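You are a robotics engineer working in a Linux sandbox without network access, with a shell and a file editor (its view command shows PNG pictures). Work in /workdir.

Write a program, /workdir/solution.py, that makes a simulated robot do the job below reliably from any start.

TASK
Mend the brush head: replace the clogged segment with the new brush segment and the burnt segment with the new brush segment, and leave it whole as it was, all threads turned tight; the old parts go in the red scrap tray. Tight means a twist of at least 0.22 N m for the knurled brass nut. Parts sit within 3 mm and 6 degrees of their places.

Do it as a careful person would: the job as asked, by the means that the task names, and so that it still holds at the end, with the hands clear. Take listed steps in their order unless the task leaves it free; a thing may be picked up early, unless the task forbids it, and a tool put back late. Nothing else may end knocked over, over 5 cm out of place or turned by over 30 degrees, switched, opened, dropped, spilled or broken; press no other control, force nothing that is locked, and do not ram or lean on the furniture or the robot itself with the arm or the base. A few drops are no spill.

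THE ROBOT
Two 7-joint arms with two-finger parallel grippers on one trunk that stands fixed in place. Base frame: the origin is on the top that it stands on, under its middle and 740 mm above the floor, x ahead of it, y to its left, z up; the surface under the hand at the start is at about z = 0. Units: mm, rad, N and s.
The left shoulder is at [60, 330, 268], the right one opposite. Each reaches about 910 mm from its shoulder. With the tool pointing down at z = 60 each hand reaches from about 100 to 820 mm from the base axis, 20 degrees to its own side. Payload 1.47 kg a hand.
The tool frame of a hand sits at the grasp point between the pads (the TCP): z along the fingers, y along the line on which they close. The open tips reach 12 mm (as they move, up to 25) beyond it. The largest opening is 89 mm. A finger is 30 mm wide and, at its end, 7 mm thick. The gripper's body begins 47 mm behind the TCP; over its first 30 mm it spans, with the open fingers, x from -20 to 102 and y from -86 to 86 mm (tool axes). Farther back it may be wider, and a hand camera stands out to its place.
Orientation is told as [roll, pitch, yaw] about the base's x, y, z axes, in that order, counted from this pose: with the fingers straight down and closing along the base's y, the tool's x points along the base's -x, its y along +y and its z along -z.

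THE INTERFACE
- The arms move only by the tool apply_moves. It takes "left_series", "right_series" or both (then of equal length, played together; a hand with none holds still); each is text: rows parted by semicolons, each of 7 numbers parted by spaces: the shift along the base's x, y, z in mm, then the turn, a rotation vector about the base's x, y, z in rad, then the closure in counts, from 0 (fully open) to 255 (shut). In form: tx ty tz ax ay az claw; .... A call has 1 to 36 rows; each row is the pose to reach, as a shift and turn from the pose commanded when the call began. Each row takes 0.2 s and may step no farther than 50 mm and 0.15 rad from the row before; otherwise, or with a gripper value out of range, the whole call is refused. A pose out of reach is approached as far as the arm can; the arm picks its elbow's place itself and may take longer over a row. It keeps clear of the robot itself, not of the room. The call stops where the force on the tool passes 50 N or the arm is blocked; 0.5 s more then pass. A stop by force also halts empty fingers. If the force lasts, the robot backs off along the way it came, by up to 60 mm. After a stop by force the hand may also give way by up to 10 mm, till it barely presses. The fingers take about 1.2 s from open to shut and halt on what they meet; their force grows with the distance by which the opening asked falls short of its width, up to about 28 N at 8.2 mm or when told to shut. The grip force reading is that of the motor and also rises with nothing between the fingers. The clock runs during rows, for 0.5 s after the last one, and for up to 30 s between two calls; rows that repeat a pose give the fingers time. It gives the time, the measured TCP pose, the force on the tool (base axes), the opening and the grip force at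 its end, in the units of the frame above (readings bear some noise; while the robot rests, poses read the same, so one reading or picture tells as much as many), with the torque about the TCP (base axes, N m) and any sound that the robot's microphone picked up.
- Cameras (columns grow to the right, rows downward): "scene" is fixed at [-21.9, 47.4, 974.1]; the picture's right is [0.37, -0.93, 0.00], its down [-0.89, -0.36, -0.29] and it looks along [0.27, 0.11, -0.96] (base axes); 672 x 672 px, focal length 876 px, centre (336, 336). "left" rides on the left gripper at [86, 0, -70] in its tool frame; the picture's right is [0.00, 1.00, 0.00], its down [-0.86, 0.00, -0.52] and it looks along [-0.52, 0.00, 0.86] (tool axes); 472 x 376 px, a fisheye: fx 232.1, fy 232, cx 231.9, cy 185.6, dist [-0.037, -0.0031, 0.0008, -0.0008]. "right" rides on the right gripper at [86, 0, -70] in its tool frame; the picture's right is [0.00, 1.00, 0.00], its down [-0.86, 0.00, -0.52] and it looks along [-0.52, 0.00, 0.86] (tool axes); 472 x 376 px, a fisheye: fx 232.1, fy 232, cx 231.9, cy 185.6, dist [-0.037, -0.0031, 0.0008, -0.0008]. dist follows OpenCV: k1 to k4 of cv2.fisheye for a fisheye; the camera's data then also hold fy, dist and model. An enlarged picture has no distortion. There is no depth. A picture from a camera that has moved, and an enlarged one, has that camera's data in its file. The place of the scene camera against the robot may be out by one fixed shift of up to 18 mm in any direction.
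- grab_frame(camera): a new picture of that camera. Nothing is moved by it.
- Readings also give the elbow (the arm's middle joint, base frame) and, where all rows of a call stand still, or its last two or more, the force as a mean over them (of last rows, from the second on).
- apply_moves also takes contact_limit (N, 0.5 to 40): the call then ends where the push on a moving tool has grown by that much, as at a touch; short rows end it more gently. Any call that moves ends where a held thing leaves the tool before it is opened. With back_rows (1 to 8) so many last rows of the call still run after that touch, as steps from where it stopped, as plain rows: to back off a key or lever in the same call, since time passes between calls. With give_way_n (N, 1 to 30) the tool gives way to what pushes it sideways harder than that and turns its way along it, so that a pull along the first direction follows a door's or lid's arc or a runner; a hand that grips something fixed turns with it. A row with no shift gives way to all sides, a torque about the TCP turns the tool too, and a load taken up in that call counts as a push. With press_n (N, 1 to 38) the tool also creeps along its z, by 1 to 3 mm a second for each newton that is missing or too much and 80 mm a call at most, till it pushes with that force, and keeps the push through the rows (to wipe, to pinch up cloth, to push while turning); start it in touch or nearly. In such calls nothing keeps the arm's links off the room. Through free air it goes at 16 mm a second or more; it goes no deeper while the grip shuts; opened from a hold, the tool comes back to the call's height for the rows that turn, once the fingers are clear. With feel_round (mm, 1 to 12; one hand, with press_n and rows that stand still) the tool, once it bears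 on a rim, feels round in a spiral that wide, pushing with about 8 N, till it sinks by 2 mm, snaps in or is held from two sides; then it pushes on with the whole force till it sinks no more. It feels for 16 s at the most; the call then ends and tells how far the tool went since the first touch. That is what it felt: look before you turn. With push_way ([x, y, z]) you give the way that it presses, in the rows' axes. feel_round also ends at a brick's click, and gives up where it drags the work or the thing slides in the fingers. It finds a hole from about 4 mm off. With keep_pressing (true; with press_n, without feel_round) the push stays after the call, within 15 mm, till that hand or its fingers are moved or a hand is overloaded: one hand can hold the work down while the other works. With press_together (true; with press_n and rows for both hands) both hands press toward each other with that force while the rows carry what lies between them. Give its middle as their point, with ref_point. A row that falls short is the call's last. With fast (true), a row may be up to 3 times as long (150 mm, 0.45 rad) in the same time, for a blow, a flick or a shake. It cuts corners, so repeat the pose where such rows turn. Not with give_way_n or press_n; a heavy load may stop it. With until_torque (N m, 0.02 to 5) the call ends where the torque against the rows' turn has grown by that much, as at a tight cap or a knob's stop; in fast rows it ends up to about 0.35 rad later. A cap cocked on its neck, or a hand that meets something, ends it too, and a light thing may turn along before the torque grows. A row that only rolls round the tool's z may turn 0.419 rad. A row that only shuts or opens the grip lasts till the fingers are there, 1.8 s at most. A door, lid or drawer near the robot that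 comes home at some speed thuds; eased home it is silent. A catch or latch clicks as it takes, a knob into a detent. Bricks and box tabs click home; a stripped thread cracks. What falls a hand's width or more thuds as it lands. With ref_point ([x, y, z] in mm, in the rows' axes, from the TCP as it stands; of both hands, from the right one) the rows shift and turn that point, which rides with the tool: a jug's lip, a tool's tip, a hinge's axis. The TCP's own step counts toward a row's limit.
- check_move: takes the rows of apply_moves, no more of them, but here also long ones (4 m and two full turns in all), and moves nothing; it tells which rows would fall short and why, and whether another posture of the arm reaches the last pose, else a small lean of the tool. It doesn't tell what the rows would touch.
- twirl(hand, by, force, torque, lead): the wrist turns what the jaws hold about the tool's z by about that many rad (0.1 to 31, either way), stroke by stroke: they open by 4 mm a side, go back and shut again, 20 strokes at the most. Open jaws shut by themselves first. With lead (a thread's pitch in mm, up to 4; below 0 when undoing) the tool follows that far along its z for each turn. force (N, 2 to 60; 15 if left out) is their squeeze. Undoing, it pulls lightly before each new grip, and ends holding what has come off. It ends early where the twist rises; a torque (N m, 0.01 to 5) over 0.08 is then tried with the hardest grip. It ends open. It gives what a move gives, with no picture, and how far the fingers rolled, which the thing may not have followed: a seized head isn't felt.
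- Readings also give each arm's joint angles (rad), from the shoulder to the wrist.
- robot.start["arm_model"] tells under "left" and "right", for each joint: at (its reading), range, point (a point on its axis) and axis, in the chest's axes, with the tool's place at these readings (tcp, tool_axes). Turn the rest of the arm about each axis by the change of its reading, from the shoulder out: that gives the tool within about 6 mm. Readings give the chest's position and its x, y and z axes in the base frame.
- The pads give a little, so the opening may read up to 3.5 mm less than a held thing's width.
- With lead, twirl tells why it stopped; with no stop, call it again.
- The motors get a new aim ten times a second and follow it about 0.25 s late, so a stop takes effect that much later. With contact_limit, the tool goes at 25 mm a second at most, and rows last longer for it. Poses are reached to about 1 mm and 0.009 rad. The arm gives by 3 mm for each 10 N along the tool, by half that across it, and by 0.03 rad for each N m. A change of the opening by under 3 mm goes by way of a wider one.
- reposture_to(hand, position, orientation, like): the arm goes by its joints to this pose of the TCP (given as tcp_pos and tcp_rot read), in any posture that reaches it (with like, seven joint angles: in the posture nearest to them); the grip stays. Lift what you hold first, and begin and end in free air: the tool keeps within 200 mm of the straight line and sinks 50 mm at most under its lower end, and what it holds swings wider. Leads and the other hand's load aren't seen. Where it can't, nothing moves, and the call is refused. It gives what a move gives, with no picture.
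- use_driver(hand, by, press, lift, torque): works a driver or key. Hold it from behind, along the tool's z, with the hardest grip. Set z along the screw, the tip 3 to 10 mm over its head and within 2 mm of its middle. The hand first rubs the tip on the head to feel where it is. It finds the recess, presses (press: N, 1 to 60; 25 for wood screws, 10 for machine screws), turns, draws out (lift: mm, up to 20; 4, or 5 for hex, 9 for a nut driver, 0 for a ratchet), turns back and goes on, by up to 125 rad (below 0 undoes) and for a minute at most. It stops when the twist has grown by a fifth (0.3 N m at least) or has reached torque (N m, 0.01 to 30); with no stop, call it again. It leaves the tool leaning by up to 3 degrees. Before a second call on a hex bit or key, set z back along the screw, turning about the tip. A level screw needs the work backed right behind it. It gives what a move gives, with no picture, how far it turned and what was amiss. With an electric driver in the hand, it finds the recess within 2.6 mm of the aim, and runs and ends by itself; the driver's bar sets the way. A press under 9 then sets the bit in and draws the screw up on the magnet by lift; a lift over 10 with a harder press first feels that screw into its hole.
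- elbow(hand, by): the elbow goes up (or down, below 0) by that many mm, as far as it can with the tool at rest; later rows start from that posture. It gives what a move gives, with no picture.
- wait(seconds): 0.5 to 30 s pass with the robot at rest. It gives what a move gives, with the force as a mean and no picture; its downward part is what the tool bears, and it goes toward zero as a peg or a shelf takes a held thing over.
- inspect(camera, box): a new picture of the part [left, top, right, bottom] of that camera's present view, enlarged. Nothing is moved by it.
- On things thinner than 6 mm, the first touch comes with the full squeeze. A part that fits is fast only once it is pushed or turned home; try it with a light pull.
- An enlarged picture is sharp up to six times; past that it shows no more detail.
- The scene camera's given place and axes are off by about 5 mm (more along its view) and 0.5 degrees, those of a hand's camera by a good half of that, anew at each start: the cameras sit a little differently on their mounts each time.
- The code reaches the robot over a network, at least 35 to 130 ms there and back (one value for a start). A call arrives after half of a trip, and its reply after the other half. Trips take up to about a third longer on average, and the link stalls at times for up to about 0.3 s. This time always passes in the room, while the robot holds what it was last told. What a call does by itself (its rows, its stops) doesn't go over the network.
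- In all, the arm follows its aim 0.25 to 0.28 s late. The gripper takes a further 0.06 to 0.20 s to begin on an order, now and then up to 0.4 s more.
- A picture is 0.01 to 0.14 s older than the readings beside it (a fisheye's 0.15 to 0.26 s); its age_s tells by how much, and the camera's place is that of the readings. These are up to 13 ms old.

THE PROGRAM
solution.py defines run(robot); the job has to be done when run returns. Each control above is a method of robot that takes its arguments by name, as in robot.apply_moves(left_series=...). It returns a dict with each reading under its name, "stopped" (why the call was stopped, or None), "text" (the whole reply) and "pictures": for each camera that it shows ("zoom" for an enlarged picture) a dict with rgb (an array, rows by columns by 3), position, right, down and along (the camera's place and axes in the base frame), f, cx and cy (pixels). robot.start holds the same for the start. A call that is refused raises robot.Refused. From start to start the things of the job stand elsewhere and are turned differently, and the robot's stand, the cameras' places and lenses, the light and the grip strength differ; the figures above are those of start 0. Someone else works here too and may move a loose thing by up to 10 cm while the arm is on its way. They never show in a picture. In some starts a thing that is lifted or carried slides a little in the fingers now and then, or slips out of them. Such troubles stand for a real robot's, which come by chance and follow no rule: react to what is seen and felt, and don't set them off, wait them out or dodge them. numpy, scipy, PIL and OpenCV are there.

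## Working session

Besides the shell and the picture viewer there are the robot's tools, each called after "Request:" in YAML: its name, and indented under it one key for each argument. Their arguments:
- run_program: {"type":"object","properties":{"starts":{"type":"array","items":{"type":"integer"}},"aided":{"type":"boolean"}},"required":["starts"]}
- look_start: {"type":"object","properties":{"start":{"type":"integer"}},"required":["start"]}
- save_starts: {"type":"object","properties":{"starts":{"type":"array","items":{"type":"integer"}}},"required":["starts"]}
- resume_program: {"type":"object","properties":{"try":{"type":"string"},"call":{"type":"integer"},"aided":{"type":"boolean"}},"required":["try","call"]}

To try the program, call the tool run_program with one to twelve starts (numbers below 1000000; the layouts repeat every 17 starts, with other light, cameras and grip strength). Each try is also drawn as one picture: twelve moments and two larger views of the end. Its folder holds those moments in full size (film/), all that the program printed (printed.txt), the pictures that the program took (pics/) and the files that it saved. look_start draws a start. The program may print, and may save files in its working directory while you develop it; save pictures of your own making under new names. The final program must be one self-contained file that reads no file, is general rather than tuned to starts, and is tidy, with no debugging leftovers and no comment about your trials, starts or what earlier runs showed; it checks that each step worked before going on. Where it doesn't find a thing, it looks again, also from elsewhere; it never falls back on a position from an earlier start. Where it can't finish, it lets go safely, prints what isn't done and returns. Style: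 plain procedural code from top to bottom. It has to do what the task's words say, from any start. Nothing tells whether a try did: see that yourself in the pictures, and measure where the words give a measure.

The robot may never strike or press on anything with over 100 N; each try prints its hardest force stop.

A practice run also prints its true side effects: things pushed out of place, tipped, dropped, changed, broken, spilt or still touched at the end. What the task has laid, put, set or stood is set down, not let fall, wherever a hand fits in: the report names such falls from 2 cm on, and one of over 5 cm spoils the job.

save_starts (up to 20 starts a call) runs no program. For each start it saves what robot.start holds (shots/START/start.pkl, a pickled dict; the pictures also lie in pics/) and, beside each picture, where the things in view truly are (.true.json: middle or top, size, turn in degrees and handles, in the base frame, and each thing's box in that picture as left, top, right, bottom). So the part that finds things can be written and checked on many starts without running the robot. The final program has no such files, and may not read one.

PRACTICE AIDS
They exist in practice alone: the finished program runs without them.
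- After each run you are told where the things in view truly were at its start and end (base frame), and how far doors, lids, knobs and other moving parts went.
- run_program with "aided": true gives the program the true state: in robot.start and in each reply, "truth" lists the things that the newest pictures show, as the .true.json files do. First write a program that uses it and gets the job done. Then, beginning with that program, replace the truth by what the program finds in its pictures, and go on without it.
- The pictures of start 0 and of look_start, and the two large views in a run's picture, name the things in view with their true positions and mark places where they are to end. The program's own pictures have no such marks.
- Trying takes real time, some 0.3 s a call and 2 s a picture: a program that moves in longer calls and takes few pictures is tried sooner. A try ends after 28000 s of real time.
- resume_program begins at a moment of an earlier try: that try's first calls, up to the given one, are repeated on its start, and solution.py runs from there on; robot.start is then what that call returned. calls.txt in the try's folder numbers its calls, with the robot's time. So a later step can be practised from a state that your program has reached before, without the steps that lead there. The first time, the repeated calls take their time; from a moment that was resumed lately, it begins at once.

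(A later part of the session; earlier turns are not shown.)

```bash
cd /workdir; cat dev/head.py dev/motion.py
```

```text
"""Mend the brush head.

The nut, the washer and the clamp disc come off and are laid aside; the clogged and the burnt segment are
changed for the two spare ones and go into the scrap tray; disc, washer and nut go back, and the nut is turned
tight. A pose is [x, y, z, roll, pitch, yaw] in the base frame; a part's pose is that of the middle of its
underside (for a segment: under its bristles, with x pointing from toe to heel).
"""
import warnings
from functools import lru_cache
from itertools import product

import cv2
import numpy as np
from scipy.ndimage import distance_transform_edt, gaussian_filter1d
from scipy.optimize import least_squares
from scipy.spatial.transform import Rotation

warnings.filterwarnings("ignore", "Gimbal lock")
state = {}


class Trouble(Exception):
    """A step cannot be finished."""


class Dropped(Trouble):
    """The part at work has slipped out of the hand, or is not where it was let go."""


class HemmedIn(Trouble):
    """A loose part is not to be seen, or the fingers cannot get at it."""


class OutOfReach(Trouble):
    """The arm cannot get there from its present posture."""


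# ---------------------------------------------------------------- geometry
def wrap(angle):
    return (angle + np.pi) % (2 * np.pi) - np.pi


def unit(angle):
    return np.array([np.cos(angle), np.sin(angle)])


def gap(a, b):
    return np.linalg.norm(np.asarray(a[:2]) - b[:2])


def at(xy, z, yaw=0.0, pitch=0.0):
    return np.array([xy[0], xy[1], z, 0.0, pitch, yaw])


def at_height(pose, z):
    return np.r_[pose[:2], z, pose[3:]]


def turn_of(angles):
    return Rotation.from_euler("xyz", angles).as_matrix()


def frame(pose):
    return np.r_[np.c_[turn_of(pose[3:]), pose[:3]], [[0, 0, 0, 1]]]


def pose_of(matrix):
    return np.r_[matrix[:3, 3], Rotation.from_matrix(matrix[:3, :3]).as_euler("xyz")]


def placed(points, pose):
    return points @ turn_of(pose[3:]).T + pose[:3]


def ring(radius, *heights):
    return np.array([[*radius * unit(a), z] for z in heights for a in np.arange(72) * np.pi / 36])


def brick(x0, x1, y0, y1, *heights):
    return np.array([[x, y, z] for x in (x0, x1) for y in (y0, y1) for z in heights], float)


# ---------------------------------------------------------------- the parts (mm)
NUT, BOSS = np.r_[ring(17, 5, 15), ring(16, 4, 16)], ring(11, 0, 4)
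WASHER, WASHER_FACE = np.r_[ring(14, 0.6, 7.4), ring(13.4, 0, 8)], ring(13.8, 7.6)
DISC, HUB = ring(48.4, 2.2, 4.7), ring(20, 0, 18)
FOOT, BLOCK = brick(-28, 16, -17, 17, 1, 8), brick(-16, 16, -17, 17, 8, 18)
BRISTLES, WORN_BRISTLES = brick(-15.5, 15.5, -15.5, 15.5, 18, 52), brick(-14, 14, -15.5, 15.5, 18, 49)
TRAY = np.r_[brick(-85, 85, -65, 65, 35), brick(-77, 77, -57, 57, 0)]
PLATTER_TOP, POCKET_FLOOR, STUD_TOP, BRISTLE_TOP, TRAY_FLOOR, TRAY_TOP = 52.0, 46.0, 89.0, 99.0, 4.0, 35.0
PLATTER_RADIUS, POCKET_RADIUS, THREAD_PITCH, TIGHT_TWIST = 88.6, 66.0, 1.5, 0.22
PLATTER, STUD = ring(PLATTER_RADIUS, PLATTER_TOP), ring(6, PLATTER_TOP, STUD_TOP)
WHOLE_HEAD = np.r_[ring(PLATTER_RADIUS + 1, 42, PLATTER_TOP), ring(82, BRISTLE_TOP)]
POCKET = brick(-29.5, 17.5, -18.5, 18.5, PLATTER_TOP)

# pieces: convex solids with their colours; outline: the solid whose edges are fitted, the shade they show in and its
# colour; mirrors: the share of its height that takes on the colour of what it lies on; width: between the pads;
# hold: the TCP over its underside; home: its underside's height on the head.
ROUND = {"round": True, "worn": False, "mirrors": 0.0}
SEGMENT = {"round": False, "mirrors": 0.0, "radius": 33, "top": 53, "width": 32, "hold": 47.0, "home": POCKET_FLOOR}
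WORN = {**SEGMENT, "worn": True, "pieces": [(WORN_BRISTLES, "grey"), (BLOCK, "grey"), (FOOT, "grey")]}
KINDS = {
    "brass nut": {**ROUND, "pieces": [(NUT, "brass"), (BOSS, "brass")], "outline": (NUT, "redness", "brass"),
                  "radius": 17, "top": 16, "width": 33, "hold": 26.0, "home": 80.0},
    "washer": {**ROUND, "pieces": [(WASHER, "grey")], "outline": (WASHER_FACE, "brightness", "grey"), "mirrors": 0.65,
               "radius": 14, "top": 8, "width": 28, "hold": 25.9, "home": 72.0},
    "clamp disc": {**ROUND, "pieces": [(DISC, "blue"), (HUB, "blue")], "outline": (DISC, "blueness", "blue"),
                   "radius": 49, "top": 18, "width": 39, "hold": 29.8, "home": 54.0},
    "good segment": {**SEGMENT, "worn": False, "pieces": [(BRISTLES, "orange"), (BLOCK, "dark"), (FOOT, "dark")]},
    "clogged segment": WORN,
    "burnt segment": WORN,
}


def new_part(name, pose, place):
    """place is "head" (in its seat), "astray" (loose on the head), "bench", "hand" or "tray".

    "known" says whether the pose is good enough to grip by, "fallen" whether it may lie any way up; "scores" adds
    up how well each way fitted since it was last touched, and "spoilt" lists the grips that have failed since."""
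    part = {**KINDS[name], "name": name, "pose": pose, "seat": pose.copy() if place == "head" else None,
            "place": place, "known": place == "head", "fallen": False, "rest": np.eye(4), "scores": 0.0, "spoilt": []}
    state["parts"].append(part)
    return part


def pocket_pose(index):
    yaw = state["head"][5] + index * np.pi / 3
    return at(state["head"][:2] + POCKET_RADIUS * unit(yaw), POCKET_FLOOR, yaw)


def corners_of(part):
    return np.concatenate([solid for solid, _ in part["pieces"]])


def middle_of(part, pose):
    return placed(np.array([0, 0, 0.56 * part["top"]]), pose)


def outward(xy):
    x, y = xy[:2] - state["head"][:2]
    return np.arctan2(y, x)


def under_rim(part):
    """How far a part on the bench reaches in under the platter."""
    return PLATTER_RADIUS - min(gap(corner, state["head"]) for corner in placed(corners_of(part), part["pose"]))


def is_nut(part):
    return part["name"] == "brass nut"


def is_small(part):
    return part["radius"] < 20


def upright(part):
    return turn_of(part["pose"][3:])[2, 2] > 0.9


def finger_solids(opening):
    """What the fingers and their links may hide, in the frame of a hand's pose."""
    return [brick(-15, 15, side * opening / 2, side * (opening / 2 + thickness), low, high)
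            for side in (-1, 1) for thickness, low, high in ((8, -24.5, 0), (16, -6, 20), (40, 20, 50))]


@lru_cache
def hand_points(opening):
    """Points on fingers and links, under the camera (at -x) and round the wrist, in the frame of a hand's pose."""
    backs = {6: (7.5, 15, 21, 32), 15: (7.5, 7.5, 12, 32)}
    fingers = [[x, side * (opening / 2 + out), z] for x in (-15, -6, 6, 15) for side in (-1, 1)
               for z in np.linspace(-24.5, 31.5, 9) for out in (0, np.interp(z, (-24.5, -14, 14, 31), backs[abs(x)]))]
    links = [[x, share * (70 + 0.18 * opening), 47] for x in (-15, 15) for share in np.linspace(-1, 1, 9)]
    camera = [[x, y, 47] for x in np.linspace(-102, 20, 9) for y in np.linspace(-22, 22, 4)]
    return np.r_[fingers, links, camera, ring(44, 77)[::3], ring(55, 150, 270)[::4]]


# ---------------------------------------------------------------- moving the hand at work
SHOULDER = {"left": np.array([60.0, 330.0]), "right": np.array([60.0, -330.0])}
OTHER = {"left": "right", "right": "left"}
MIRROR = {"left": 1.0, "right": -1.0}
FULL_OPENING, NEAR_REACH, FAR_REACH, TRAVEL_HEIGHT, WRIST_RANGE = 89.0, 205.0, 695.0, 162.0, 2.5


def reading(name):
    return np.array(state["reply"][f"{state['hand']}_{name}"], float)


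def measured():
    return np.r_[reading("tcp_pos"), reading("tcp_rot")]


def aim():
    return state["aim"][state["hand"]]


def set_aim(pose):
    state["aim"][state["hand"]] = np.array(pose, float)


def bearing(xy, hand=None):
    x, y = xy[:2] - SHOULDER[hand or state["hand"]]
    return np.arctan2(y, x)


def span(xy, hand=None):
    return gap(xy, SHOULDER[hand or state["hand"]])


def wrist(pose, hand=None):
    """The last joint's angle at a pose; 0 has the camera on the side away from the shoulder."""
    return wrap(pose[5] - bearing(pose, hand) + np.pi)


def with_wrist(xy, z, angle):
    return at(xy, z, bearing(xy) + np.pi + angle)


def series(poses):
    rows, last = [], np.zeros(3)
    for pose in poses:
        turn = Rotation.from_matrix(turn_of(pose[3:]) @ turn_of(aim()[3:]).T).as_rotvec()
        axis = turn / max(np.linalg.norm(turn), 1e-9)
        last = turn + 2 * np.pi * round((last - turn) @ axis / (2 * np.pi)) * axis
        numbers = " ".join(f"{v:.4f}" for v in np.r_[pose[:3] - aim()[:3], last])
        rows.append(f"{numbers} {state['claw'][state['hand']]}")
    return {f"{state['hand']}_series": "; ".join(rows)}


def pause(seconds=0.5):
    state["reply"] = state["robot"].wait(seconds=seconds)


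def play(poses, **options):
    """Send the hand through the poses; returns why it stopped early, or None."""
    while len(poses):
        origin, batch, poses = aim(), poses[:36], poses[36:]
        state["reply"] = state["robot"].apply_moves(**series(batch), **options)
        stop = state["reply"]["stopped"] or ("out of reach" if "out of reach" in state["reply"]["text"] else None)
        if stop and "contact_limit" in options:
            set_aim(at_height(origin, measured()[2]))
        else:
            set_aim(measured() if stop or "press_n" in options else batch[-1])
        if state["held"] and (reading("opening") < state["held"]["pinch"] - 8 or "left the" in (stop or "")):
            name, state["held"] = state["held"]["name"], None
            raise Dropped(f"the {name} slipped out of the fingers")
        if stop:
            return stop
    return None


def path(start, goal, shares):
    """Poses between two poses, round the arm's own foot and within the wrist's range."""
    first, last = wrist(start), wrist(goal)
    if start is aim():
        joint = MIRROR[state["hand"]] * reading("joint angles")[6]
        first = joint + wrap(first - joint)
    if abs(last) > 2.9 and abs(wrap(last - first)) < 0.5:
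        last = first + wrap(last - first)
    change = goal - start
    change[5] = last - first + wrap(bearing(goal) - bearing(start))
    nearest = min(span(start), span(goal), 300.0)
    poses = [start + share * change for share in shares]
    for pose in poses:
        pose[:2] = SHOULDER[state["hand"]] + unit(bearing(pose)) * max(span(pose), nearest)
    return poses


def move(goal, step=22.0):
    """An eased move through free air."""
    for _ in range(2):
        rates = 30 * np.diff(path(aim(), goal, np.linspace(0, 1, 31)), axis=0)
        count = 3 + int(max(np.linalg.norm(rates[:, :3], axis=1).max() / step, np.linalg.norm(rates[0, 3:]) / 0.075))
        s = np.minimum(np.arange(1, count + 2) / count, 1)
        stop = play(path(aim(), goal, s ** 3 * (10 - 15 * s + 6 * s * s)))
        if stop is None:
            drift = measured() - aim()
            return set_aim(aim() + 0.25 * np.r_[drift[:3], wrap(drift[3:])])
        if stop != "out of reach":
            raise Trouble(f"the {state['hand']} hand was stopped on its way: {stop}")
    raise OutOfReach(f"the {state['hand']} hand cannot reach where it has to go")


def move_z(z, step=22.0):
    move(at_height(aim(), z), step)


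def elbow_out():
    """How far the elbow has wandered to the side of the arm's line."""
    side = unit(bearing(placed(np.array([0, 0, 250]), aim())) + np.pi / 2)
    return abs((reading("elbow")[:2] - SHOULDER[state["hand"]]) @ side)


def rise():
    """Leave the way the hand came, up to the height at which it travels; a leaning hand stands up if it has to."""
    while state["way_out"]:
        move(state["way_out"].pop())
    if aim()[2] < TRAVEL_HEIGHT - 3:
        try:
            move_z(TRAVEL_HEIGHT, 14.0)
        except OutOfReach:
            move(at(aim(), aim()[2] + 12, aim()[5]))
            move_z(TRAVEL_HEIGHT, 14.0)
    if elbow_out() > 90:
        state["reply"] = state["robot"].elbow(hand=state["hand"], by=200)


def climb(z):
    """Go high up, drawing the arm in or setting the hand upright if it is stretched or has the other arm over it."""
    rise()
    if aim()[2] < z - 3:
        routes = []
        for angles, radius in product((aim()[3:], (0, 0, aim()[5])), (500, 300)):
            top = np.r_[SHOULDER[state["hand"]] + unit(bearing(aim())) * min(span(aim()), radius), z, angles]
            routes.append([top] if radius == 500 else [at_height(top, aim()[2]), top])
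        for waypoint in next(filter(reachable, routes), routes[-1]):
            move(waypoint)


def settle(goal, tolerance=0.8):
    """Nudge the hand until it reads the place asked for, unless something is in its way."""
    for _ in range(8):
        error = goal[:3] - measured()[:3]
        if np.linalg.norm(error * [1, 1, 0.8]) < tolerance or np.linalg.norm(reading("ft_force")) > 8:
            break
        play([aim() + np.r_[0.6 * error, 0, 0, 0]])


def feel(z, limit=4.0, slow=np.inf):
    """Go straight up or down to z, slowly over the last `slow` mm; True if a touch ended the move."""
    way, left, poses = np.sign(z - aim()[2]), abs(z - aim()[2]), []
    while left > 0:
        left = max(0.0, left - (2.0 if left <= slow else 5.0))
        poses.append(at_height(aim(), z - way * left))
    return bool(play(poses, contact_limit=limit))


def slide(xy):
    """Go level to xy, or until the hand touches something."""
    poses = np.linspace(aim(), np.r_[xy[:2], aim()[2:]], 2 + int(gap(xy, aim()) / 3))
    play(poses[1:], contact_limit=6.0)
    set_aim(np.r_[measured()[:2], aim()[2:]])


def feel_round():
    """Slide the held part about under a light push until it sinks in."""
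    play([aim()] * 3, press_n=10, feel_round=4)
    play([aim() + [0, 0, 2, 0, 0, 0]] * 2)


def jaws(opening):
    claw = int(round(255 * (1 - opening / FULL_OPENING)))
    if claw != state["claw"][state["hand"]]:
        state["claw"][state["hand"]] = claw
        play([aim()] * 2)


def reachable(goals):
    poses, start = [], aim()
    for goal in goals:
        poses += path(start, goal, np.linspace(0, 1, 8)[1:])
        start = poses[-1]
    return "fall short" not in state["robot"].check_move(**series(poses))["text"]


def swing(direction, radius, z, joint=0.0):
    """Go by the joints to a pose with the elbow straight above the arm's line."""
    hand, robot = state["hand"], state["robot"]
    like = [-MIRROR[hand] * direction, -0.3, 0.0, 1.9, 0.0, 1.6, MIRROR[hand] * joint]
    goal = at(SHOULDER[hand] + radius * unit(direction), z, wrap(joint + direction - np.pi))
    order = {"hand": hand, "position": goal[:3].tolist(), "orientation": goal[3:].tolist(), "like": like}
    try:
        state["reply"] = robot.reposture_to(**order)
    except robot.Refused:
        robot.elbow(hand=hand, by=200)
        state["reply"] = robot.reposture_to(**order)
    set_aim(measured() if state["reply"]["stopped"] else goal)
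    if state["reply"]["stopped"]:
        raise Trouble(f"the {hand} arm was stopped on its way: {state['reply']['stopped']}")


def take_turn(hand):
    """Draw the other arm out of the way and bring this one over the bench."""
    head = state["head"]
    state["hand"] = OTHER[hand]
    climb(400)
    if span(head) < 290:
        swing(MIRROR[state["hand"]] * 2.77, 450, 400)
    else:
        swing(bearing(head), 220, 540, MIRROR[state["hand"]] * 1.5)
    state["hand"] = hand
    climb(400)
    swing(bearing(head), np.clip(span(head) - 60, 280, 500), 420, -np.pi / 2)


def use(hand):
    """Make this the hand at work; its arm is also posed anew if a slanted grip has left the wrist flipped over."""
    if state["hand"] != hand or reading("joint angles")[5] < 0:
        take_turn(hand)
```

```bash
cd /workdir; sed -n 1,400p dev/job.py
```

```text
# ---------------------------------------------------------------- picking up and setting down
SLANT, PLAY, SHIFTS = 0.95, 13, (0, -6, 6, -11, 11)


def plain_grip(part):
    """The hand's frame in the part's frame when it holds it from straight above."""
    return frame(at((0, 0), part["hold"]))


def held_plainly(part):
    """Whether the hand that works on the head holds the round part by its middle, from straight above."""
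    return state["hand"] == state["main"] and part["grip"][2, 2] > 0.99 and np.hypot(*part["grip"][:2, 3]) < 5


def in_order(part):
    return upright(part) and part["place"] != "astray"


def grips(part):
    """Ways to hold a part, as (cost, grip); a segment is best held with the camera on its toe's side."""
    if part["place"] == "astray":
        return [(up / 8, frame(at((0, 0), 0.56 * part["top"] + 25 + up, yaw)))
                for yaw in YAWS[::2] for up in ((0,) if part["round"] else (0, 8, 16, 24))]
    if upright(part) and part["round"]:
        return [(2.5 * bool(shift) + 0.1 * abs(shift), frame(at(shift * unit(yaw), part["hold"], yaw)))
                for yaw in YAWS[::3] for shift in SHIFTS]
    if upright(part):
        ways = product(np.arange(4) * np.pi / 2, (0, -0.12, -0.25, 0.15, 0.3), (0, -8, 8, -15, 15), (0, 7, 14))
        return [(2.0 * any((side, lean, shift)) + 4 * abs(lean) + 0.06 * abs(shift) + 0.007 * higher ** 2,
                 frame(at(shift * unit(side), part["hold"] - 12 + higher, side, lean)) @ frame(at((0, 0), 12)))
                for side, lean, shift, higher in ways]
    # A fallen part is taken from straight above, or aslant from its top's side to be set down a quarter turn nearer upright.
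    top, middle = turn_of(part["pose"][3:])[:, 2], middle_of(part, part["pose"])
    if top[2] < -0.7:
        yaws, z, back = part["pose"][5] + YAWS[::3 if part["round"] else 12], middle[2] + 22, 13
    else:
        yaws, z, back = np.arctan2(top[1], top[0]) + YAWS[::24], max(29.0, middle[2] + 12), 16
    options = [(5.0 + 0.2 * abs(shift), at(middle[:2] + shift * unit(yaw), z, yaw)) for yaw in yaws for shift in SHIFTS]
    options += [(0.0, at(middle[:2] + back * unit(yaw), z, yaw, SLANT)) for yaw in yaws
                if not part["worn"] and (part["name"] == "washer" or top[:2] @ unit(yaw) > -0.5)]
    return [(cost, np.linalg.inv(frame(part["pose"])) @ frame(pose)) for cost, pose in options]


def holding_at(part, pose, grip=None):
    """Where the hand is when the part in it is at the pose."""
    return pose_of(frame(pose) @ (part["grip"] if grip is None else grip))


def resting(part, xy, z, yaw):
    """The held part's pose when it is set down on a level surface."""
    return pose_of(frame(at(xy, z, yaw)) @ part["rest"])


def close_on(part, grip):
    """Shut the fingers; True if the part is between them. Notes which way up it will be set down."""
    jaws(0)
    part["scores"] = 0.0
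    if abs(reading("opening") - part["width"]) > (4 if in_order(part) else 22):
        jaws(max(reading("opening"), part["width"]) + PLAY)
        return False
    rest = np.eye(4)
    if not upright(part):
        rest = frame(at((0, 0), 0, 0, SLANT - np.pi / 2 if aim()[4] > SLANT / 2 else 0.0)) @ np.linalg.inv(grip)
        corners = placed(corners_of(part), pose_of(rest))
        rest[:3, 3] -= [*corners[:, :2].mean(axis=0), corners[:, 2].min()]
    part.update(grip=grip, rest=rest, place="hand", pinch=float(reading("opening")), spoilt=[])
    state["held"] = part
    return True


def let_go(part, place, pose):
    state["held"] = None
    part.update(place=place, pose=at(pose, pose[2]) if part["round"] else pose.copy(), known=True)
    part["fallen"] = not np.allclose(part["rest"], np.eye(4))
    jaws(part["pinch"] + PLAY)
    rise()


def look_closely(part, xy, reach):
    return go_to_view(xy, 170) and locate(part, close_up(np.r_[xy[:2], 25], 100 + reach / 4), xy, reach)


def search(part):
    """Look for a loose part round its last place: close by first, then from higher up and from other sides."""
    rise()
    jaws(FULL_OPENING)
    if look_closely(part, part["pose"], 120):
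        return True
    for z, turn in ((260, np.pi), (380, np.pi / 2), (380, np.pi)):
        if go_to_view(part["pose"], z, turn):
            places = [middle_of(part, pose) for _, pose, _ in sightings(part, photo(), part["pose"], 1.3 * z)]
            if any(look_closely(part, xy, 50) for xy in places[:3]):
                return True
    angles = outward(part["pose"]) + np.arange(6) * np.pi / 3
    return any(look_closely(part, state["head"][:2] + 80 * unit(angle), 55) for angle in angles)


def go_to_grip(part):
    """Go over the part and open the jaws as far as there is room; returns the grip, or None if there is none."""
    least = part["width"] + (7 if in_order(part) or part["round"] else 30 if part["place"] == "astray" else 18)
    options = []
    for cost, grip in grips(part):
        cost += sum(1.5 * (abs(grip[:3, 1] @ bad[:3, 1]) > 0.9) + 1.5 * np.allclose(grip, bad) for bad in part["spoilt"])
        options.append((cost, holding_at(part, part["pose"], grip), grip))
    pose, grip = go_to_best(options, least, part)
    if pose is not None:
        jaws(least + np.clip(2 * clearance(pose, least, obstacles(part)), 0, 6 if in_order(part) else 12))
    return grip


def take(part, grip):
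    """Go straight down round the part and shut the fingers; True if it is between them."""
    goal = holding_at(part, part["pose"], grip)
    touched = feel(goal[2] + 0.5, 5.0, 8)
    if measured()[2] > goal[2] + (3 if touched else 6):
        return False
    settle(goal, 0.6)
    return close_on(part, grip)


def pick_from_bench(part, hand):
    """Take a loose part, with this hand if it can, else with the other; it is seen anew just before the grip."""
    hands, places = [hand, OTHER[hand], hand], []
    for _ in range(10):
        use(hands[0])
        part["known"] = part["known"] or search(part)
        if part["known"] and len(part["spoilt"]) > 1 and under_rim(part) > -10:
            break
        grip = go_to_grip(part) if part["known"] else None
        if grip is None:
            hands.pop(0)
            if not hands:
                break
            part["known"] = part["known"] and not part["fallen"]
            continue
        move_z(90)
        planned = holding_at(part, part["pose"], grip)
        part["known"] = locate(part, close_up(middle_of(part, part["pose"]), 85), part["pose"], 70)
        # What was found at the same place twice is there, even if it does not show from over the grip.
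        part["known"] = part["known"] or any(gap(part["pose"], place) < 6 for place in places)
        places.append(part["pose"])
        goal = holding_at(part, part["pose"], grip)
        if part["known"] and gap(goal, planned) < 10 and np.abs(wrap(goal[3:] - planned[3:])).max() < 0.3:
            move(at_height(goal, 90))
            if take(part, grip):
                if under_rim(part) > -2:
                    slide(aim()[:2] + (under_rim(part) + 5) * unit(outward(part["pose"])))
                return
            part["spoilt"].append(grip)
            part["known"] = False
    raise HemmedIn(f"the {part['name']} could not be found and picked up")


def pinches(part, direction, opening):
    """Ways to slide the fingers in round a part from about that direction, as (cost, where to start, how far to go).

    To get under the platter they lean as far as leaves their tips below the part's top, or lie nearly level."""
    middle, top = middle_of(part, part["pose"]), placed(corners_of(part), part["pose"])[:, 2].max()
    but_platter = obstacles(part)[1:]
    but_head = [thing for thing in but_platter if gap(thing[0], state["head"]) > 80]
    styles = [(1.5, 25.3, 0.0, 1.15, turn) for turn in (0, -0.25, 0.25, -0.5, 0.5, -0.75, 0.75)]
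    if gap(middle, state["head"]) + top > 87:
        lean = min((top - 4.5) / 30, 0.4) * (gap(middle, state["head"]) < 100)
        styles += [(0.0, 26 + 8.5 * lean, side, lean * np.cos(side), turn) for side in (0, np.pi) for turn in (0, -0.15, 0.15)]
    options = []
    for (cost, z, side, pitch, turn), back in product(styles, range(22, 70, 8)):
        way = direction + turn
        start, end = (at(middle[:2] + along * unit(way), z, way + side, pitch) for along in (back, 6))
        things = but_platter if 0 <= pitch < 1 else but_head
        if all(clearance(pose, opening, things) > 2 for pose in np.linspace(start, end, 5)):
            options.append((cost + 2 * abs(turn) - back / 50, start, end))
    return options


def pull_clear(part):
    """Draw a part out from under the platter or away from a wall; False if neither hand can get there."""
    middle = middle_of(part, part["pose"])
    free = room(ring(45, 0) + [*middle[:2], 0], obstacles(part))
    direction = outward(middle) if under_rim(part) > -22 else free.argmax() * 2 * np.pi / len(free)
    across = placed(corners_of(part), part["pose"])[:, :2] @ unit(direction + np.pi / 2)
    opening = min(np.ptp(across) + 16, FULL_OPENING)
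    for hand in (state["main"], OTHER[state["main"]]):
        use(hand)
        start, end = go_to_best(pinches(part, direction, opening), opening, part)
        if start is not None:
            jaws(opening)
            move_z(90)
            if not feel(start[2], 5.0, 8):
                settle(start, 0.6)
                slide(end)
                jaws(0)
                slide(start)
                jaws(opening)
            rise()
            part.update(known=False, fallen=True, scores=0.0)
            return True
    return False


def pick_from_head(part):
    for _ in range(3):
        grip = go_to_grip(part)
        if grip is None:
            raise OutOfReach(f"the hand cannot get at the {part['name']}")
        move_z(BRISTLE_TOP + 30)
        if take(part, grip):
            return
        part["spoilt"].append(grip)
    raise Dropped(f"the {part['name']} could not be gripped in its seat")


def comes_free():
    """Pull lightly at what is in the jaws."""
    z = aim()[2]
    if feel(z + 5, 6.0) or measured()[2] < z + 2.7:
        move_z(z)
        return False
    return True


def pick_astray(part):
    """Take a part that lies anyhow on the head; the fingers go down round its middle as far as they get."""
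    spoilt, disc = part["spoilt"], state["clamp"][-1]
    on_disc = disc["place"] == "head" and gap(part["pose"], disc["pose"]) < 58 and part["pose"][2] < 76
    grip = None if is_small(part) and (on_disc or len(spoilt) > 1) else go_to_grip(part)
    if grip is None:
        raise HemmedIn(f"the hand cannot get at the {part['name']}")
    if feel(middle_of(part, part["pose"])[2] + 13, 4.0, 36):
        play([aim() + [0, 0, 1.5, 0, 0, 0]])
    if not close_on(part, np.linalg.inv(frame(part["pose"])) @ frame(measured())) or not comes_free():
        part["spoilt"] = [*spoilt, grip]
        raise Dropped(f"the {part['name']} did not come off the head")


def lower(part, pose, place):
    """Set the held part down gently at the pose; False if it meets something on the way."""
    goal = holding_at(part, pose)
    move_z(goal[2] + 68)
    feel(goal[2] - 25, 4.0, 41)
    if measured()[2] > goal[2] + 16:
        rise()
        return False
    let_go(part, place, pose)
    return True


def lay_aside(part, next_hand):
    """Set the held part on a free spot, turned so that next_hand can take it with the plain grip."""
    spots, things = free_spots(part, (state["hand"], next_hand)), obstacles(part)
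    _, next_grip = min(grips({**part, "pose": pose_of(part["rest"])}), key=lambda option: option[0])
    any_side = part["round"] and abs(part["rest"][2, 2]) > 0.9
    for _ in range(3):
        options = []
        for cost, xy in spots:
            poses = [resting(part, xy, 0, yaw) for yaw in YAWS[::4]]
            awkward = [max(0, abs(wrist(again, next_hand)) - 1.8) + max(0, 6 - clearance(again, 50, things))
                       + 2 * (not in_reach(again, next_hand)) for again in (holding_at(part, pose, next_grip) for pose in poses)]
            options += [(cost + 3 * (min(awkward) if any_side else own), holding_at(part, pose), pose)
                        for pose, own in zip(poses, awkward)]
        _, pose = go_to_best(options, part["width"] + PLAY, part)
        if pose is None:
            break
        if lower(part, pose, "bench"):
            return True
        spots = [(cost, xy) for cost, xy in spots if gap(xy, pose) > 90]
    raise Trouble(f"no free spot was found for the {part['name']}")


def follow_tray():
    """Look at the tray again and note where it and what lies in it are now; True if it has stayed put."""
    before = state["tray"]
    pose = find_tray(photo(), before, 220)
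    for turn in (0.0, np.pi):
        if pose is None and go_to_view(before, 380, turn):
            pose = find_tray(photo(), before, 300)
    if pose is None:
        raise Trouble("the scrap tray was not found again")
    pose[5] = before[5] + wrap(2 * (pose[5] - before[5])) / 2
    state["tray"] = pose
    for part in state["parts"]:
        if part["place"] == "tray":
            part["pose"] = pose_of(frame(pose) @ np.linalg.inv(frame(before)) @ frame(part["pose"]))
    return gap(pose, before) < 12 and abs(pose[5] - before[5]) < 0.15


def over_red(picture, pose):
    """Whether the picture shows the tray rather than the mat round this place."""
    pixels = project(picture, placed(ring(32, TRAY_FLOOR), at(pose, 0)))[None]
    red, mat = (sample(picture["maps"][colour], pixels).mean() for colour in ("red", "mat"))
    return red > 0.25 and mat < 0.1


def scrap(part):
    """Set the held part in the tray; if this hand cannot reach there, lay it aside for the other."""
    for _ in range(4):
        options = []
        for x, y, yaw in [(x, y, k * np.pi / 2) for x in (-36, 36) for y in (-12, 0, 12) for k in range(4)]:
            local = frame(resting(part, (x, y) + 6 * unit(yaw), TRAY_FLOOR, yaw))
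            pose = pose_of(frame(state["tray"]) @ local)
            crowded = sum(max(0, 58 - gap(pose, other["pose"])) for other in state["parts"] if other["place"] == "tray")
            options.append((abs(y) / 20 + crowded, holding_at(part, pose), local))
        _, local = go_to_best(options, part["width"] + PLAY, part)
        if local is None:
            return lay_aside(part, OTHER[state["hand"]])
        if follow_tray() and aim()[2] < 300:
            pose = pose_of(frame(state["tray"]) @ local)
            move(at_height(holding_at(part, pose), TRAVEL_HEIGHT))
            if lower(part, pose, "tray"):
                picture = photo()
                if not locate(part, picture, pose, 40) or not over_red(picture, part["pose"]):
                    part.update(place="bench", known=False)
                return True
    raise Trouble(f"the {part['name']} could not be set in the tray")


# ---------------------------------------------------------------- work on the head
def seat_segment(part):
    """Set the held segment in its pocket; False if it had to be laid aside for a new grip."""
    pocket = part["seat"]
    if state["hand"] == state["main"] and np.allclose(part["grip"][:2], np.eye(4)[:2]):
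        # It first stands with its toe on the platter: that tells how high it sits in the fingers, a picture the rest.
        rest = at(pocket[:2] - 8 * unit(pocket[5]), PLATTER_TOP, pocket[5])
        go_over_head(holding_at(part, rest))
        for _ in range(3):
            move(holding_at(part, rest) + [0, 0, 18, 0, 0, 0])
            feel(holding_at(part, rest)[2] - 5, 3.0)
            touch = measured()
            picture = close_up(rest[:3] - [*20 * unit(pocket[5]), 0], 40)
            foot, _, agree = fit_edges([picture], [(FOOT, "darkness", "dark")], rest, [0, 1], (8, 4, 2, 1))
            if agree < 0.15 or touch[2] > holding_at(part, rest)[2] + 14:
                break
            goal = at(touch[:2] + pocket[:2] - foot[:2], touch[2] + 3, pocket[5])
            move_z(goal[2])
            move(goal)
            settle(goal, 0.4)
            feel(touch[2] - 10, 8.0)
            if measured()[2] > touch[2] - 4.5:
                feel_round()
                feel(touch[2] - 10, 8.0)
            if measured()[2] < touch[2] - 4.5:
                let_go(part, "head", pocket)
                return True
            move_z(touch[2] + 18)
    lay_aside(part, state["main"])
    return False


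def centre_over_stud(part, z, angle):
    """Hold the round part over the stud, by where a picture shows it in the fingers; returns the hand's pose for z."""
    pose = at(state["head"], z, with_wrist(state["head"], 0, angle)[5] - pose_of(part["grip"])[5])
    go_over_head(holding_at(part, pose))
    height = BRISTLE_TOP + 12 + part["hold"]
    move_z(height)
    if part["name"] != "washer":
        guess = pose_of(frame(measured()) @ np.linalg.inv(part["grip"]))
        picture = close_up(guess, part["radius"] + 22)
        seen, _, agree = fit_edges([picture], [part["outline"]], guess, [0, 1, 2], (7, 4, 2, 1))
        if agree > 0.3:
            part["grip"] = np.linalg.inv(frame(seen)) @ frame(measured())
    goal = holding_at(part, pose)
    move(at_height(goal, height))
    settle(at_height(goal, height), 0.4)
    return goal


def put_on_stud(part):
    """Slide the disc or the washer down the stud; False if it had to be laid aside for a new grip."""
    if held_plainly(part):
        goal = centre_over_stud(part, part["home"], 0.0)
        for _ in range(4):
            feel(goal[2] - 4, 5.0)
            if gap(measured(), goal) > 5:
                break
            if measured()[2] < goal[2] + (9 if part["name"] == "washer" else 3.5):
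                let_go(part, "head", part["seat"])
                if not sits(part):
                    raise Dropped(f"the {part['name']} does not lie in its place")
                return True
            feel_round()
    lay_aside(part, state["main"])
    return False


def roll(angle, step, **options):
    """Turn the hand about the stud, rising or sinking with the thread; positive undoes."""
    start, count = aim(), int(abs(angle) / step) + 1
    change = np.array([0, 0, THREAD_PITCH / (2 * np.pi), 0, 0, 1]) * angle
    return play([start + change * (k + 1) / count for k in range(count)], **options)


def regrip_nut(nut, angle):
    """Open, wind the wrist to the angle and grip the nut on the stud again."""
    state["held"] = None
    jaws(nut["width"] + PLAY)
    goal = with_wrist(state["head"], nut["pose"][2] + nut["hold"], angle)
    play(path(aim(), goal, np.arange(1, 15) / 14))
    settle(goal, 1.0)
    if not close_on(nut, plain_grip(nut)):
        raise Trouble("the nut is not between the fingers")
    nut["place"] = "head"
```

```bash
cd /workdir; sed -n 400,770p dev/job.py
```

```text
    nut["place"] = "head"


def turn_nut(nut, angle, step, limit):
    """One stroke; returns why it stopped early, or None."""
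    before = wrist(aim())
    stop = roll(angle, step, until_torque=limit)
    nut["pose"][2] += (wrist(aim()) - before) * THREAD_PITCH / (2 * np.pi)
    return stop


def undo_nut(nut):
    go_over_head(with_wrist(state["head"], nut["pose"][2] + nut["hold"], -WRIST_RANGE))
    jaws(nut["width"] + PLAY)
    move_z(BRISTLE_TOP + 30)
    if feel(nut["pose"][2] + nut["hold"], 6.0):
        raise Trouble("the fingers met something on their way down to the nut")
    for _ in range(14):
        regrip_nut(nut, -WRIST_RANGE)
        turn_nut(nut, 2 * WRIST_RANGE, 0.38, 0.45)
        if nut["pose"][2] > STUD_TOP - 2 and comes_free():
            nut.update(place="hand", grip=plain_grip(nut))
            return
        nut["pose"][2] = min(nut["pose"][2], STUD_TOP + 1)
    raise Trouble("the nut does not come off")


def start_nut(nut):
    """Turn the held nut onto the thread's first turn; False if it had to be laid aside for a new grip."""
    if held_plainly(nut):
        for again in range(3):
            goal = centre_over_stud(nut, STUD_TOP, WRIST_RANGE)
            feel(goal[2] - 10, 4.0)
            if again or measured()[2] > goal[2] + 3:
                feel_round()
                feel(aim()[2] - 7, 4.0)
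            move_z(aim()[2] - 1)
            nut["pose"] = at(state["head"], STUD_TOP)
            turn_nut(nut, -2 * WRIST_RANGE, 0.25, 0.2)
            if not comes_free():
                state["held"], nut["place"] = None, "head"
                return True
    lay_aside(nut, state["main"])
    return False


def twist():
    """Turn on in small steps; the twist that the nut then takes, from the higher half of the readings."""
    readings = []
    for _ in range(8):
        play([aim() - [0, 0, 0, 0, 0, 0.06]])
        readings.append(reading("wrist_torque")[2])
    return np.mean(sorted(readings)[4:])


def tighten_nut(nut):
    """Run the nut down until it bears, then turn on until the fingers slide round it; returns the twist."""
    twists = []
    for _ in range(20):
        regrip_nut(nut, WRIST_RANGE if not twists else 1.0)
        if twists:
            roll(-1.3, 0.07, until_torque=0.6)
        elif not turn_nut(nut, -2 * WRIST_RANGE, 0.3, 0.15):
            nut["pose"][2] = max(nut["pose"][2], nut["home"])
            continue
        twists = [*twists, twist()]
        if twists[-1] < 0.4 * TIGHT_TWIST:
            twists = []
        elif len(twists) > 2 and max(twists[1:]) > TIGHT_TWIST:
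            let_go(nut, "head", nut["seat"])
            return max(twists)
    raise Trouble("the nut does not turn tight")


def look_at_head(angle, z=175):
    use(state["main"])
    go_over_head(with_wrist(state["head"], z, angle))
    jaws(FULL_OPENING)
    return close_up(np.r_[state["head"][:2], 60], 125)


def measure_pockets():
    """With the disc off, the pockets' rims show exactly how the head is turned."""
    model = [(placed(POCKET, at(POCKET_RADIUS * unit(a), 0, a)), "darkness", "dark") for a in np.arange(6) * np.pi / 3]
    for angle in (0.0, 1.5, -1.5):
        pose, _, agree = fit_edges([look_at_head(angle)], model, state["head"], [0, 1, 5], (4, 2, 1.5, 1))
        if agree > 0.2 and gap(pose, state["head"]) < 2:
            state["head"][5] = pose[5]
            for part in state["parts"]:
                if not part["round"] and part["seat"] is not None:
                    part["seat"] = pocket_pose(round((part["seat"][5] - pose[5]) * 3 / np.pi))
                    part["pose"] = part["seat"].copy() if part["place"] == "head" else part["pose"]
            return
    raise Trouble("the pockets' rims could not be made out")


def check_segments():
    yaws, orange = state["head"][5] + np.arange(6) * np.pi / 3, np.zeros(6)
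    for angle in (0.0, 1.5, -1.5):
        orange = np.maximum(orange, bristle_tops(look_at_head(angle), "orange", yaws))
        if orange.min() > 0.4:
            return
    raise Trouble("not every pocket holds a good segment")


def sits(part):
    """Whether a picture shows the round part on the stud, at its height."""
    for angle in (wrist(aim()), 0.8, -0.8):
        seen, _, agree = fit_edges([look_at_head(angle)], [part["outline"]], part["seat"], [2], (4, 2, 1))
        if agree > 0.3 and abs(seen[2] - part["home"]) < 2.5:
            return True
    return False


# ---------------------------------------------------------------- the job
def look_on_head(part):
    """If a part that has got away lies on the head, note where."""
    middle = find_on_head(part, [look_at_head(angle, 185) for angle in (2.1, 0.0, -2.1)])
    if middle is not None:
        pose = at(middle, middle[2] - 0.56 * part["top"])
        if part["seat"] is not None and gap(pose, part["seat"]) < 7 and pose[2] < part["home"] + 13:
            part.update(place="head", pose=at_height(part["seat"], STUD_TOP - 1 if is_nut(part) else part["home"]))
        else:
            part.update(place="astray", pose=pose)


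def go_after(part):
    """Let the fingers go from a part that has got away; it counts as lying on the bench unless seen on the head."""
    state["held"] = None
    part.update(place="bench", known=False, fallen=True, pose=at(measured(), 0), scores=0.0)
    pause(1.0)
    jaws(max(reading("opening"), part["width"] + PLAY))
    # A worn segment looks much like a shadow on the platter, so for it the bench is searched first.
    part["known"] = part["worn"] and search(part)
    if not part["known"] and gap(part["pose"], state["head"]) < 190:
        look_on_head(part)


def clear_way(part):
    """Lay aside the clamp or a neighbour that hides a part or keeps the fingers from it; False if there is none."""
    disc, place = state["clamp"][-1], "head" if part["place"] == "astray" else "bench"
    near = [other for other in state["parts"] if other is not part and other["place"] == place
            and gap(other["pose"], part["pose"]) < other["radius"] + part["radius"] + 25]
    part["spoilt"] = []
    if place == "bench" and part["known"] and part is not disc:
        if (under_rim(part) > -22 or not near) and pull_clear(part):
            return True
        near = near or [other for other in state["parts"] if not other["round"] and other["place"] in ("head", "bench")
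                        and other is not part and gap(other["pose"], part["pose"]) < 120]
    neighbour = min(near, key=lambda other: gap(other["pose"], part["pose"]), default=None)
    if is_small(part) and disc["place"] == "head" and not part["known"]:
        take_off_clamp()
        part["pose"] = disc["pose"].copy()
    elif neighbour and (part["known"] or place == "head" and is_small(part)):
        if neighbour["place"] == "head" and disc["place"] == "head":
            take_off_clamp()
        deliver(neighbour, put_by)
    else:
        return False
    if not part["known"]:
        part["place"] = "bench"
        look_on_head(part)
    return True


def recover(part, trouble):
    """Make good what went wrong with the part, so that it can be picked up anew."""
    if isinstance(trouble, Dropped):
        print(f"Looking again, as {trouble}.")
        go_after(part)
    elif isinstance(trouble, HemmedIn):
        print(f"Making room, as {trouble}.")
        if not clear_way(part):
            raise Trouble(str(trouble))
    else:
        print(f"Taking up a new posture, as {trouble}.")
        if part["place"] == "hand":
            put_by(part)
        state["held"] = None
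        jaws(max(reading("opening"), part["width"] + PLAY))
        take_turn(state["hand"])


def deliver(part, put, hand=None):
    """Pick the part up wherever it is and call put(part), until that tells of success."""
    trouble = None
    for _ in range(16):
        try:
            if trouble:
                recover(part, trouble)
                trouble = None
            if part["place"] in ("head", "astray"):
                use(state["main"])
            if part["place"] == "astray":
                pick_astray(part)
                put_by(part)
                part.update(known=False, fallen=True)
            if part["place"] == "head":
                (undo_nut if is_nut(part) else pick_from_head)(part)
            elif part["place"] == "bench":
                pick_from_bench(part, hand or state["main"])
            if put(part):
                return
        except (Dropped, HemmedIn, OutOfReach, state["robot"].Refused) as error:
            trouble = error
            if isinstance(error, HemmedIn) and part["round"]:
                put = put_by
    raise Trouble(f"the {part['name']} did not get to its place")


def put_by(part):
    return lay_aside(part, state["main"])


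def take_off_clamp():
    for part in state["clamp"]:
        if part["place"] == "head":
            deliver(part, put_by)
    measure_pockets()


def put_together():
    """Segments, disc, washer and nut go on in that order; what has to come off again meanwhile goes on anew."""
    order = [part for part in state["parts"] if not part["round"] and part["seat"] is not None] + state["clamp"][::-1]
    for _ in range(16):
        part = next(part for part in order if part["place"] != "head")
        if part is state["clamp"][-1]:
            check_segments()
        deliver(part, start_nut if is_nut(part) else put_on_stud if part["round"] else seat_segment)
        if all(part["place"] == "head" for part in order):
            return
    raise Trouble("disc, washer and nut did not all get back on the stud")


def throw_out(part, hand=None):
    """Get a worn segment off the head and, if that can be done now, into the tray."""
    try:
        deliver(part, scrap, hand)
    except Trouble as trouble:
        if part["place"] != "bench":
            raise
        print(f"Going on, although {trouble}.")


def find_bench():
    """Find the head roughly, and choose the hand that has all of it in easy reach."""
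    place = find_head([prepared(picture, None if name == "scene" else name)
                       for name, picture in state["robot"].start["pictures"].items()])
    for joint in (2.4, 1.2, -1.2):
        if place is None:
            for hand in SHOULDER:
                state["hand"] = hand
                climb(400)
                swing(bearing(measured()), 240, 540, MIRROR[hand] * joint)
            place = find_head([photo(camera) for camera in ("scene", "left", "right")])
    if place is None:
        raise Trouble("the brush head was not found")
    state["head"] = at(place, 0)
    state["main"] = min(SHOULDER, key=lambda hand: abs(span(place, hand) - 420) + 500 * (span(place, hand) < 275))


def survey():
    """Measure the head, and with it how the camera sits on the hand; find the tray, the spares and free room.

    Returns what the pockets hold, and the spare segments."""
    take_turn(state["main"])
    wide = [photo()]
    move(with_wrist(aim(), 420, np.pi / 2))
    wide.append(photo())
    place = find_head(wide)
    if place is None:
        raise Trouble("the brush head is not seen from above")
    state["head"] = at(place, 0)
    model = [(PLATTER, "brightness", "grey"), (DISC + [0, 0, 54], "blueness", "blue"), (NUT + [0, 0, 80], "redness", "brass")]
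    state["head"], _, _ = fit_edges(wide, model[:1], state["head"], [0, 1], (16, 8, 4))
    state["tray"] = None
    close = [look_at_head(angle, 165) for angle in (2.1, 0.0, -2.1)]
    state["head"], state["mount"][state["main"]], agree = fit_edges(close, model, state["head"], [0, 1], (10, 6, 3, 1.5, 1), np.zeros(6))
    if agree < 0.3:
        raise Trouble("the head's outline could not be made out")
    names = name_segments(wide)
    spares, sample_spare = [], {**KINDS["good segment"], "name": "good segment", "fallen": False}
    for side in (0.0, 0.45, -0.45, None):
        for picture in wide:
            if state["tray"] is None:
                state["tray"] = find_tray(picture, state["head"], 480)
            for _, pose, _ in sightings(sample_spare, picture, state["head"], 480):
                if all(gap(pose, spare["pose"]) > 30 for spare in spares):
                    spares.append(new_part("good segment", pose, "bench"))
        if state["tray"] is not None and len(spares) >= 2:
            map_bench(wide)
            return names, spares
        if side is not None:
            climb(420)
            for angle in (-np.pi / 2, np.pi / 2):
                move(with_wrist(SHOULDER[state["hand"]] + 330 * unit(bearing(state["head"]) + side), 500, angle))
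                wide.append(photo())
    raise Trouble("the scrap tray was not found" if state["tray"] is None else "two spare segments were not found")


def mend(to_do):
    find_bench()
    names, spares = survey()
    segments = [new_part(name, pocket_pose(index), "head") for index, name in enumerate(names)]
    state["clamp"] = [new_part(name, at(state["head"], KINDS[name]["home"]), "head")
                      for name in ("brass nut", "washer", "clamp disc")]
    take_off_clamp()
    to_do.pop(0)

    worn = [segments[names.index(name)] for name in ("clogged segment", "burnt segment")]
    for part in worn:
        throw_out(part)
        spare = min((other for other in spares if other["place"] == "bench"), key=lambda other: gap(other["pose"], part["seat"]))
        spare["seat"], part["seat"] = part["seat"], None
        deliver(spare, seat_segment)
        to_do.pop(0)

    put_together()
    print(f"The nut is tight, with a twist of {tighten_nut(state['clamp'][0]):.2f} N m.")
    if not sits(state["clamp"][0]):
        raise Trouble("the nut does not sit at its height")
    to_do.pop(0)

    for part in worn * 2:
        if part["place"] != "tray":
            throw_out(part, min(SHOULDER, key=lambda hand: abs(span(state["tray"], hand) - 430)))
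    if any(part["place"] != "tray" for part in worn):
        raise Trouble("an old segment is not in the tray")
    to_do.pop(0)


def attempt(step, *arguments):
    try:
        step(*arguments)
    except (Trouble, state["robot"].Refused) as trouble:
        print(f"While standing back: {trouble}.")


def stand_back():
    """Set down whatever is still in the hand, and lift the hand clear."""
    part = state["held"]
    if part and part["place"] == "hand":
        attempt(lay_aside, part, state["hand"])
        if state["held"]:
            attempt(feel, part["hold"] - 5)
    state["held"] = None
    attempt(jaws, np.clip(reading("opening") + 12, 50, FULL_OPENING))
    attempt(climb, 300)


def run(robot):
    state.update(robot=robot, reply=robot.start, held=None, parts=[], aim={}, way_out=[],
                 map_centre=np.zeros(2), margin=np.full((1, 1), MAP_HALF),
                 gains={camera: white_balance(picture["rgb"]) for camera, picture in robot.start["pictures"].items()},
                 claw={hand: 0 for hand in SHOULDER}, mount={hand: np.zeros(6) for hand in SHOULDER})
    for hand in SHOULDER:
        state["hand"] = hand
        set_aim(measured())
    to_do = ["take off nut, washer and clamp disc", "replace the clogged segment", "replace the burnt segment",
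             "put disc, washer and nut back and turn the nut tight", "put the old segments in the scrap tray"]
    try:
        mend(to_do)
    except (Trouble, robot.Refused) as trouble:
        print(f"Stopped: {trouble}. Not done: {'; '.join(to_do)}.")
    finally:
        stand_back()
```

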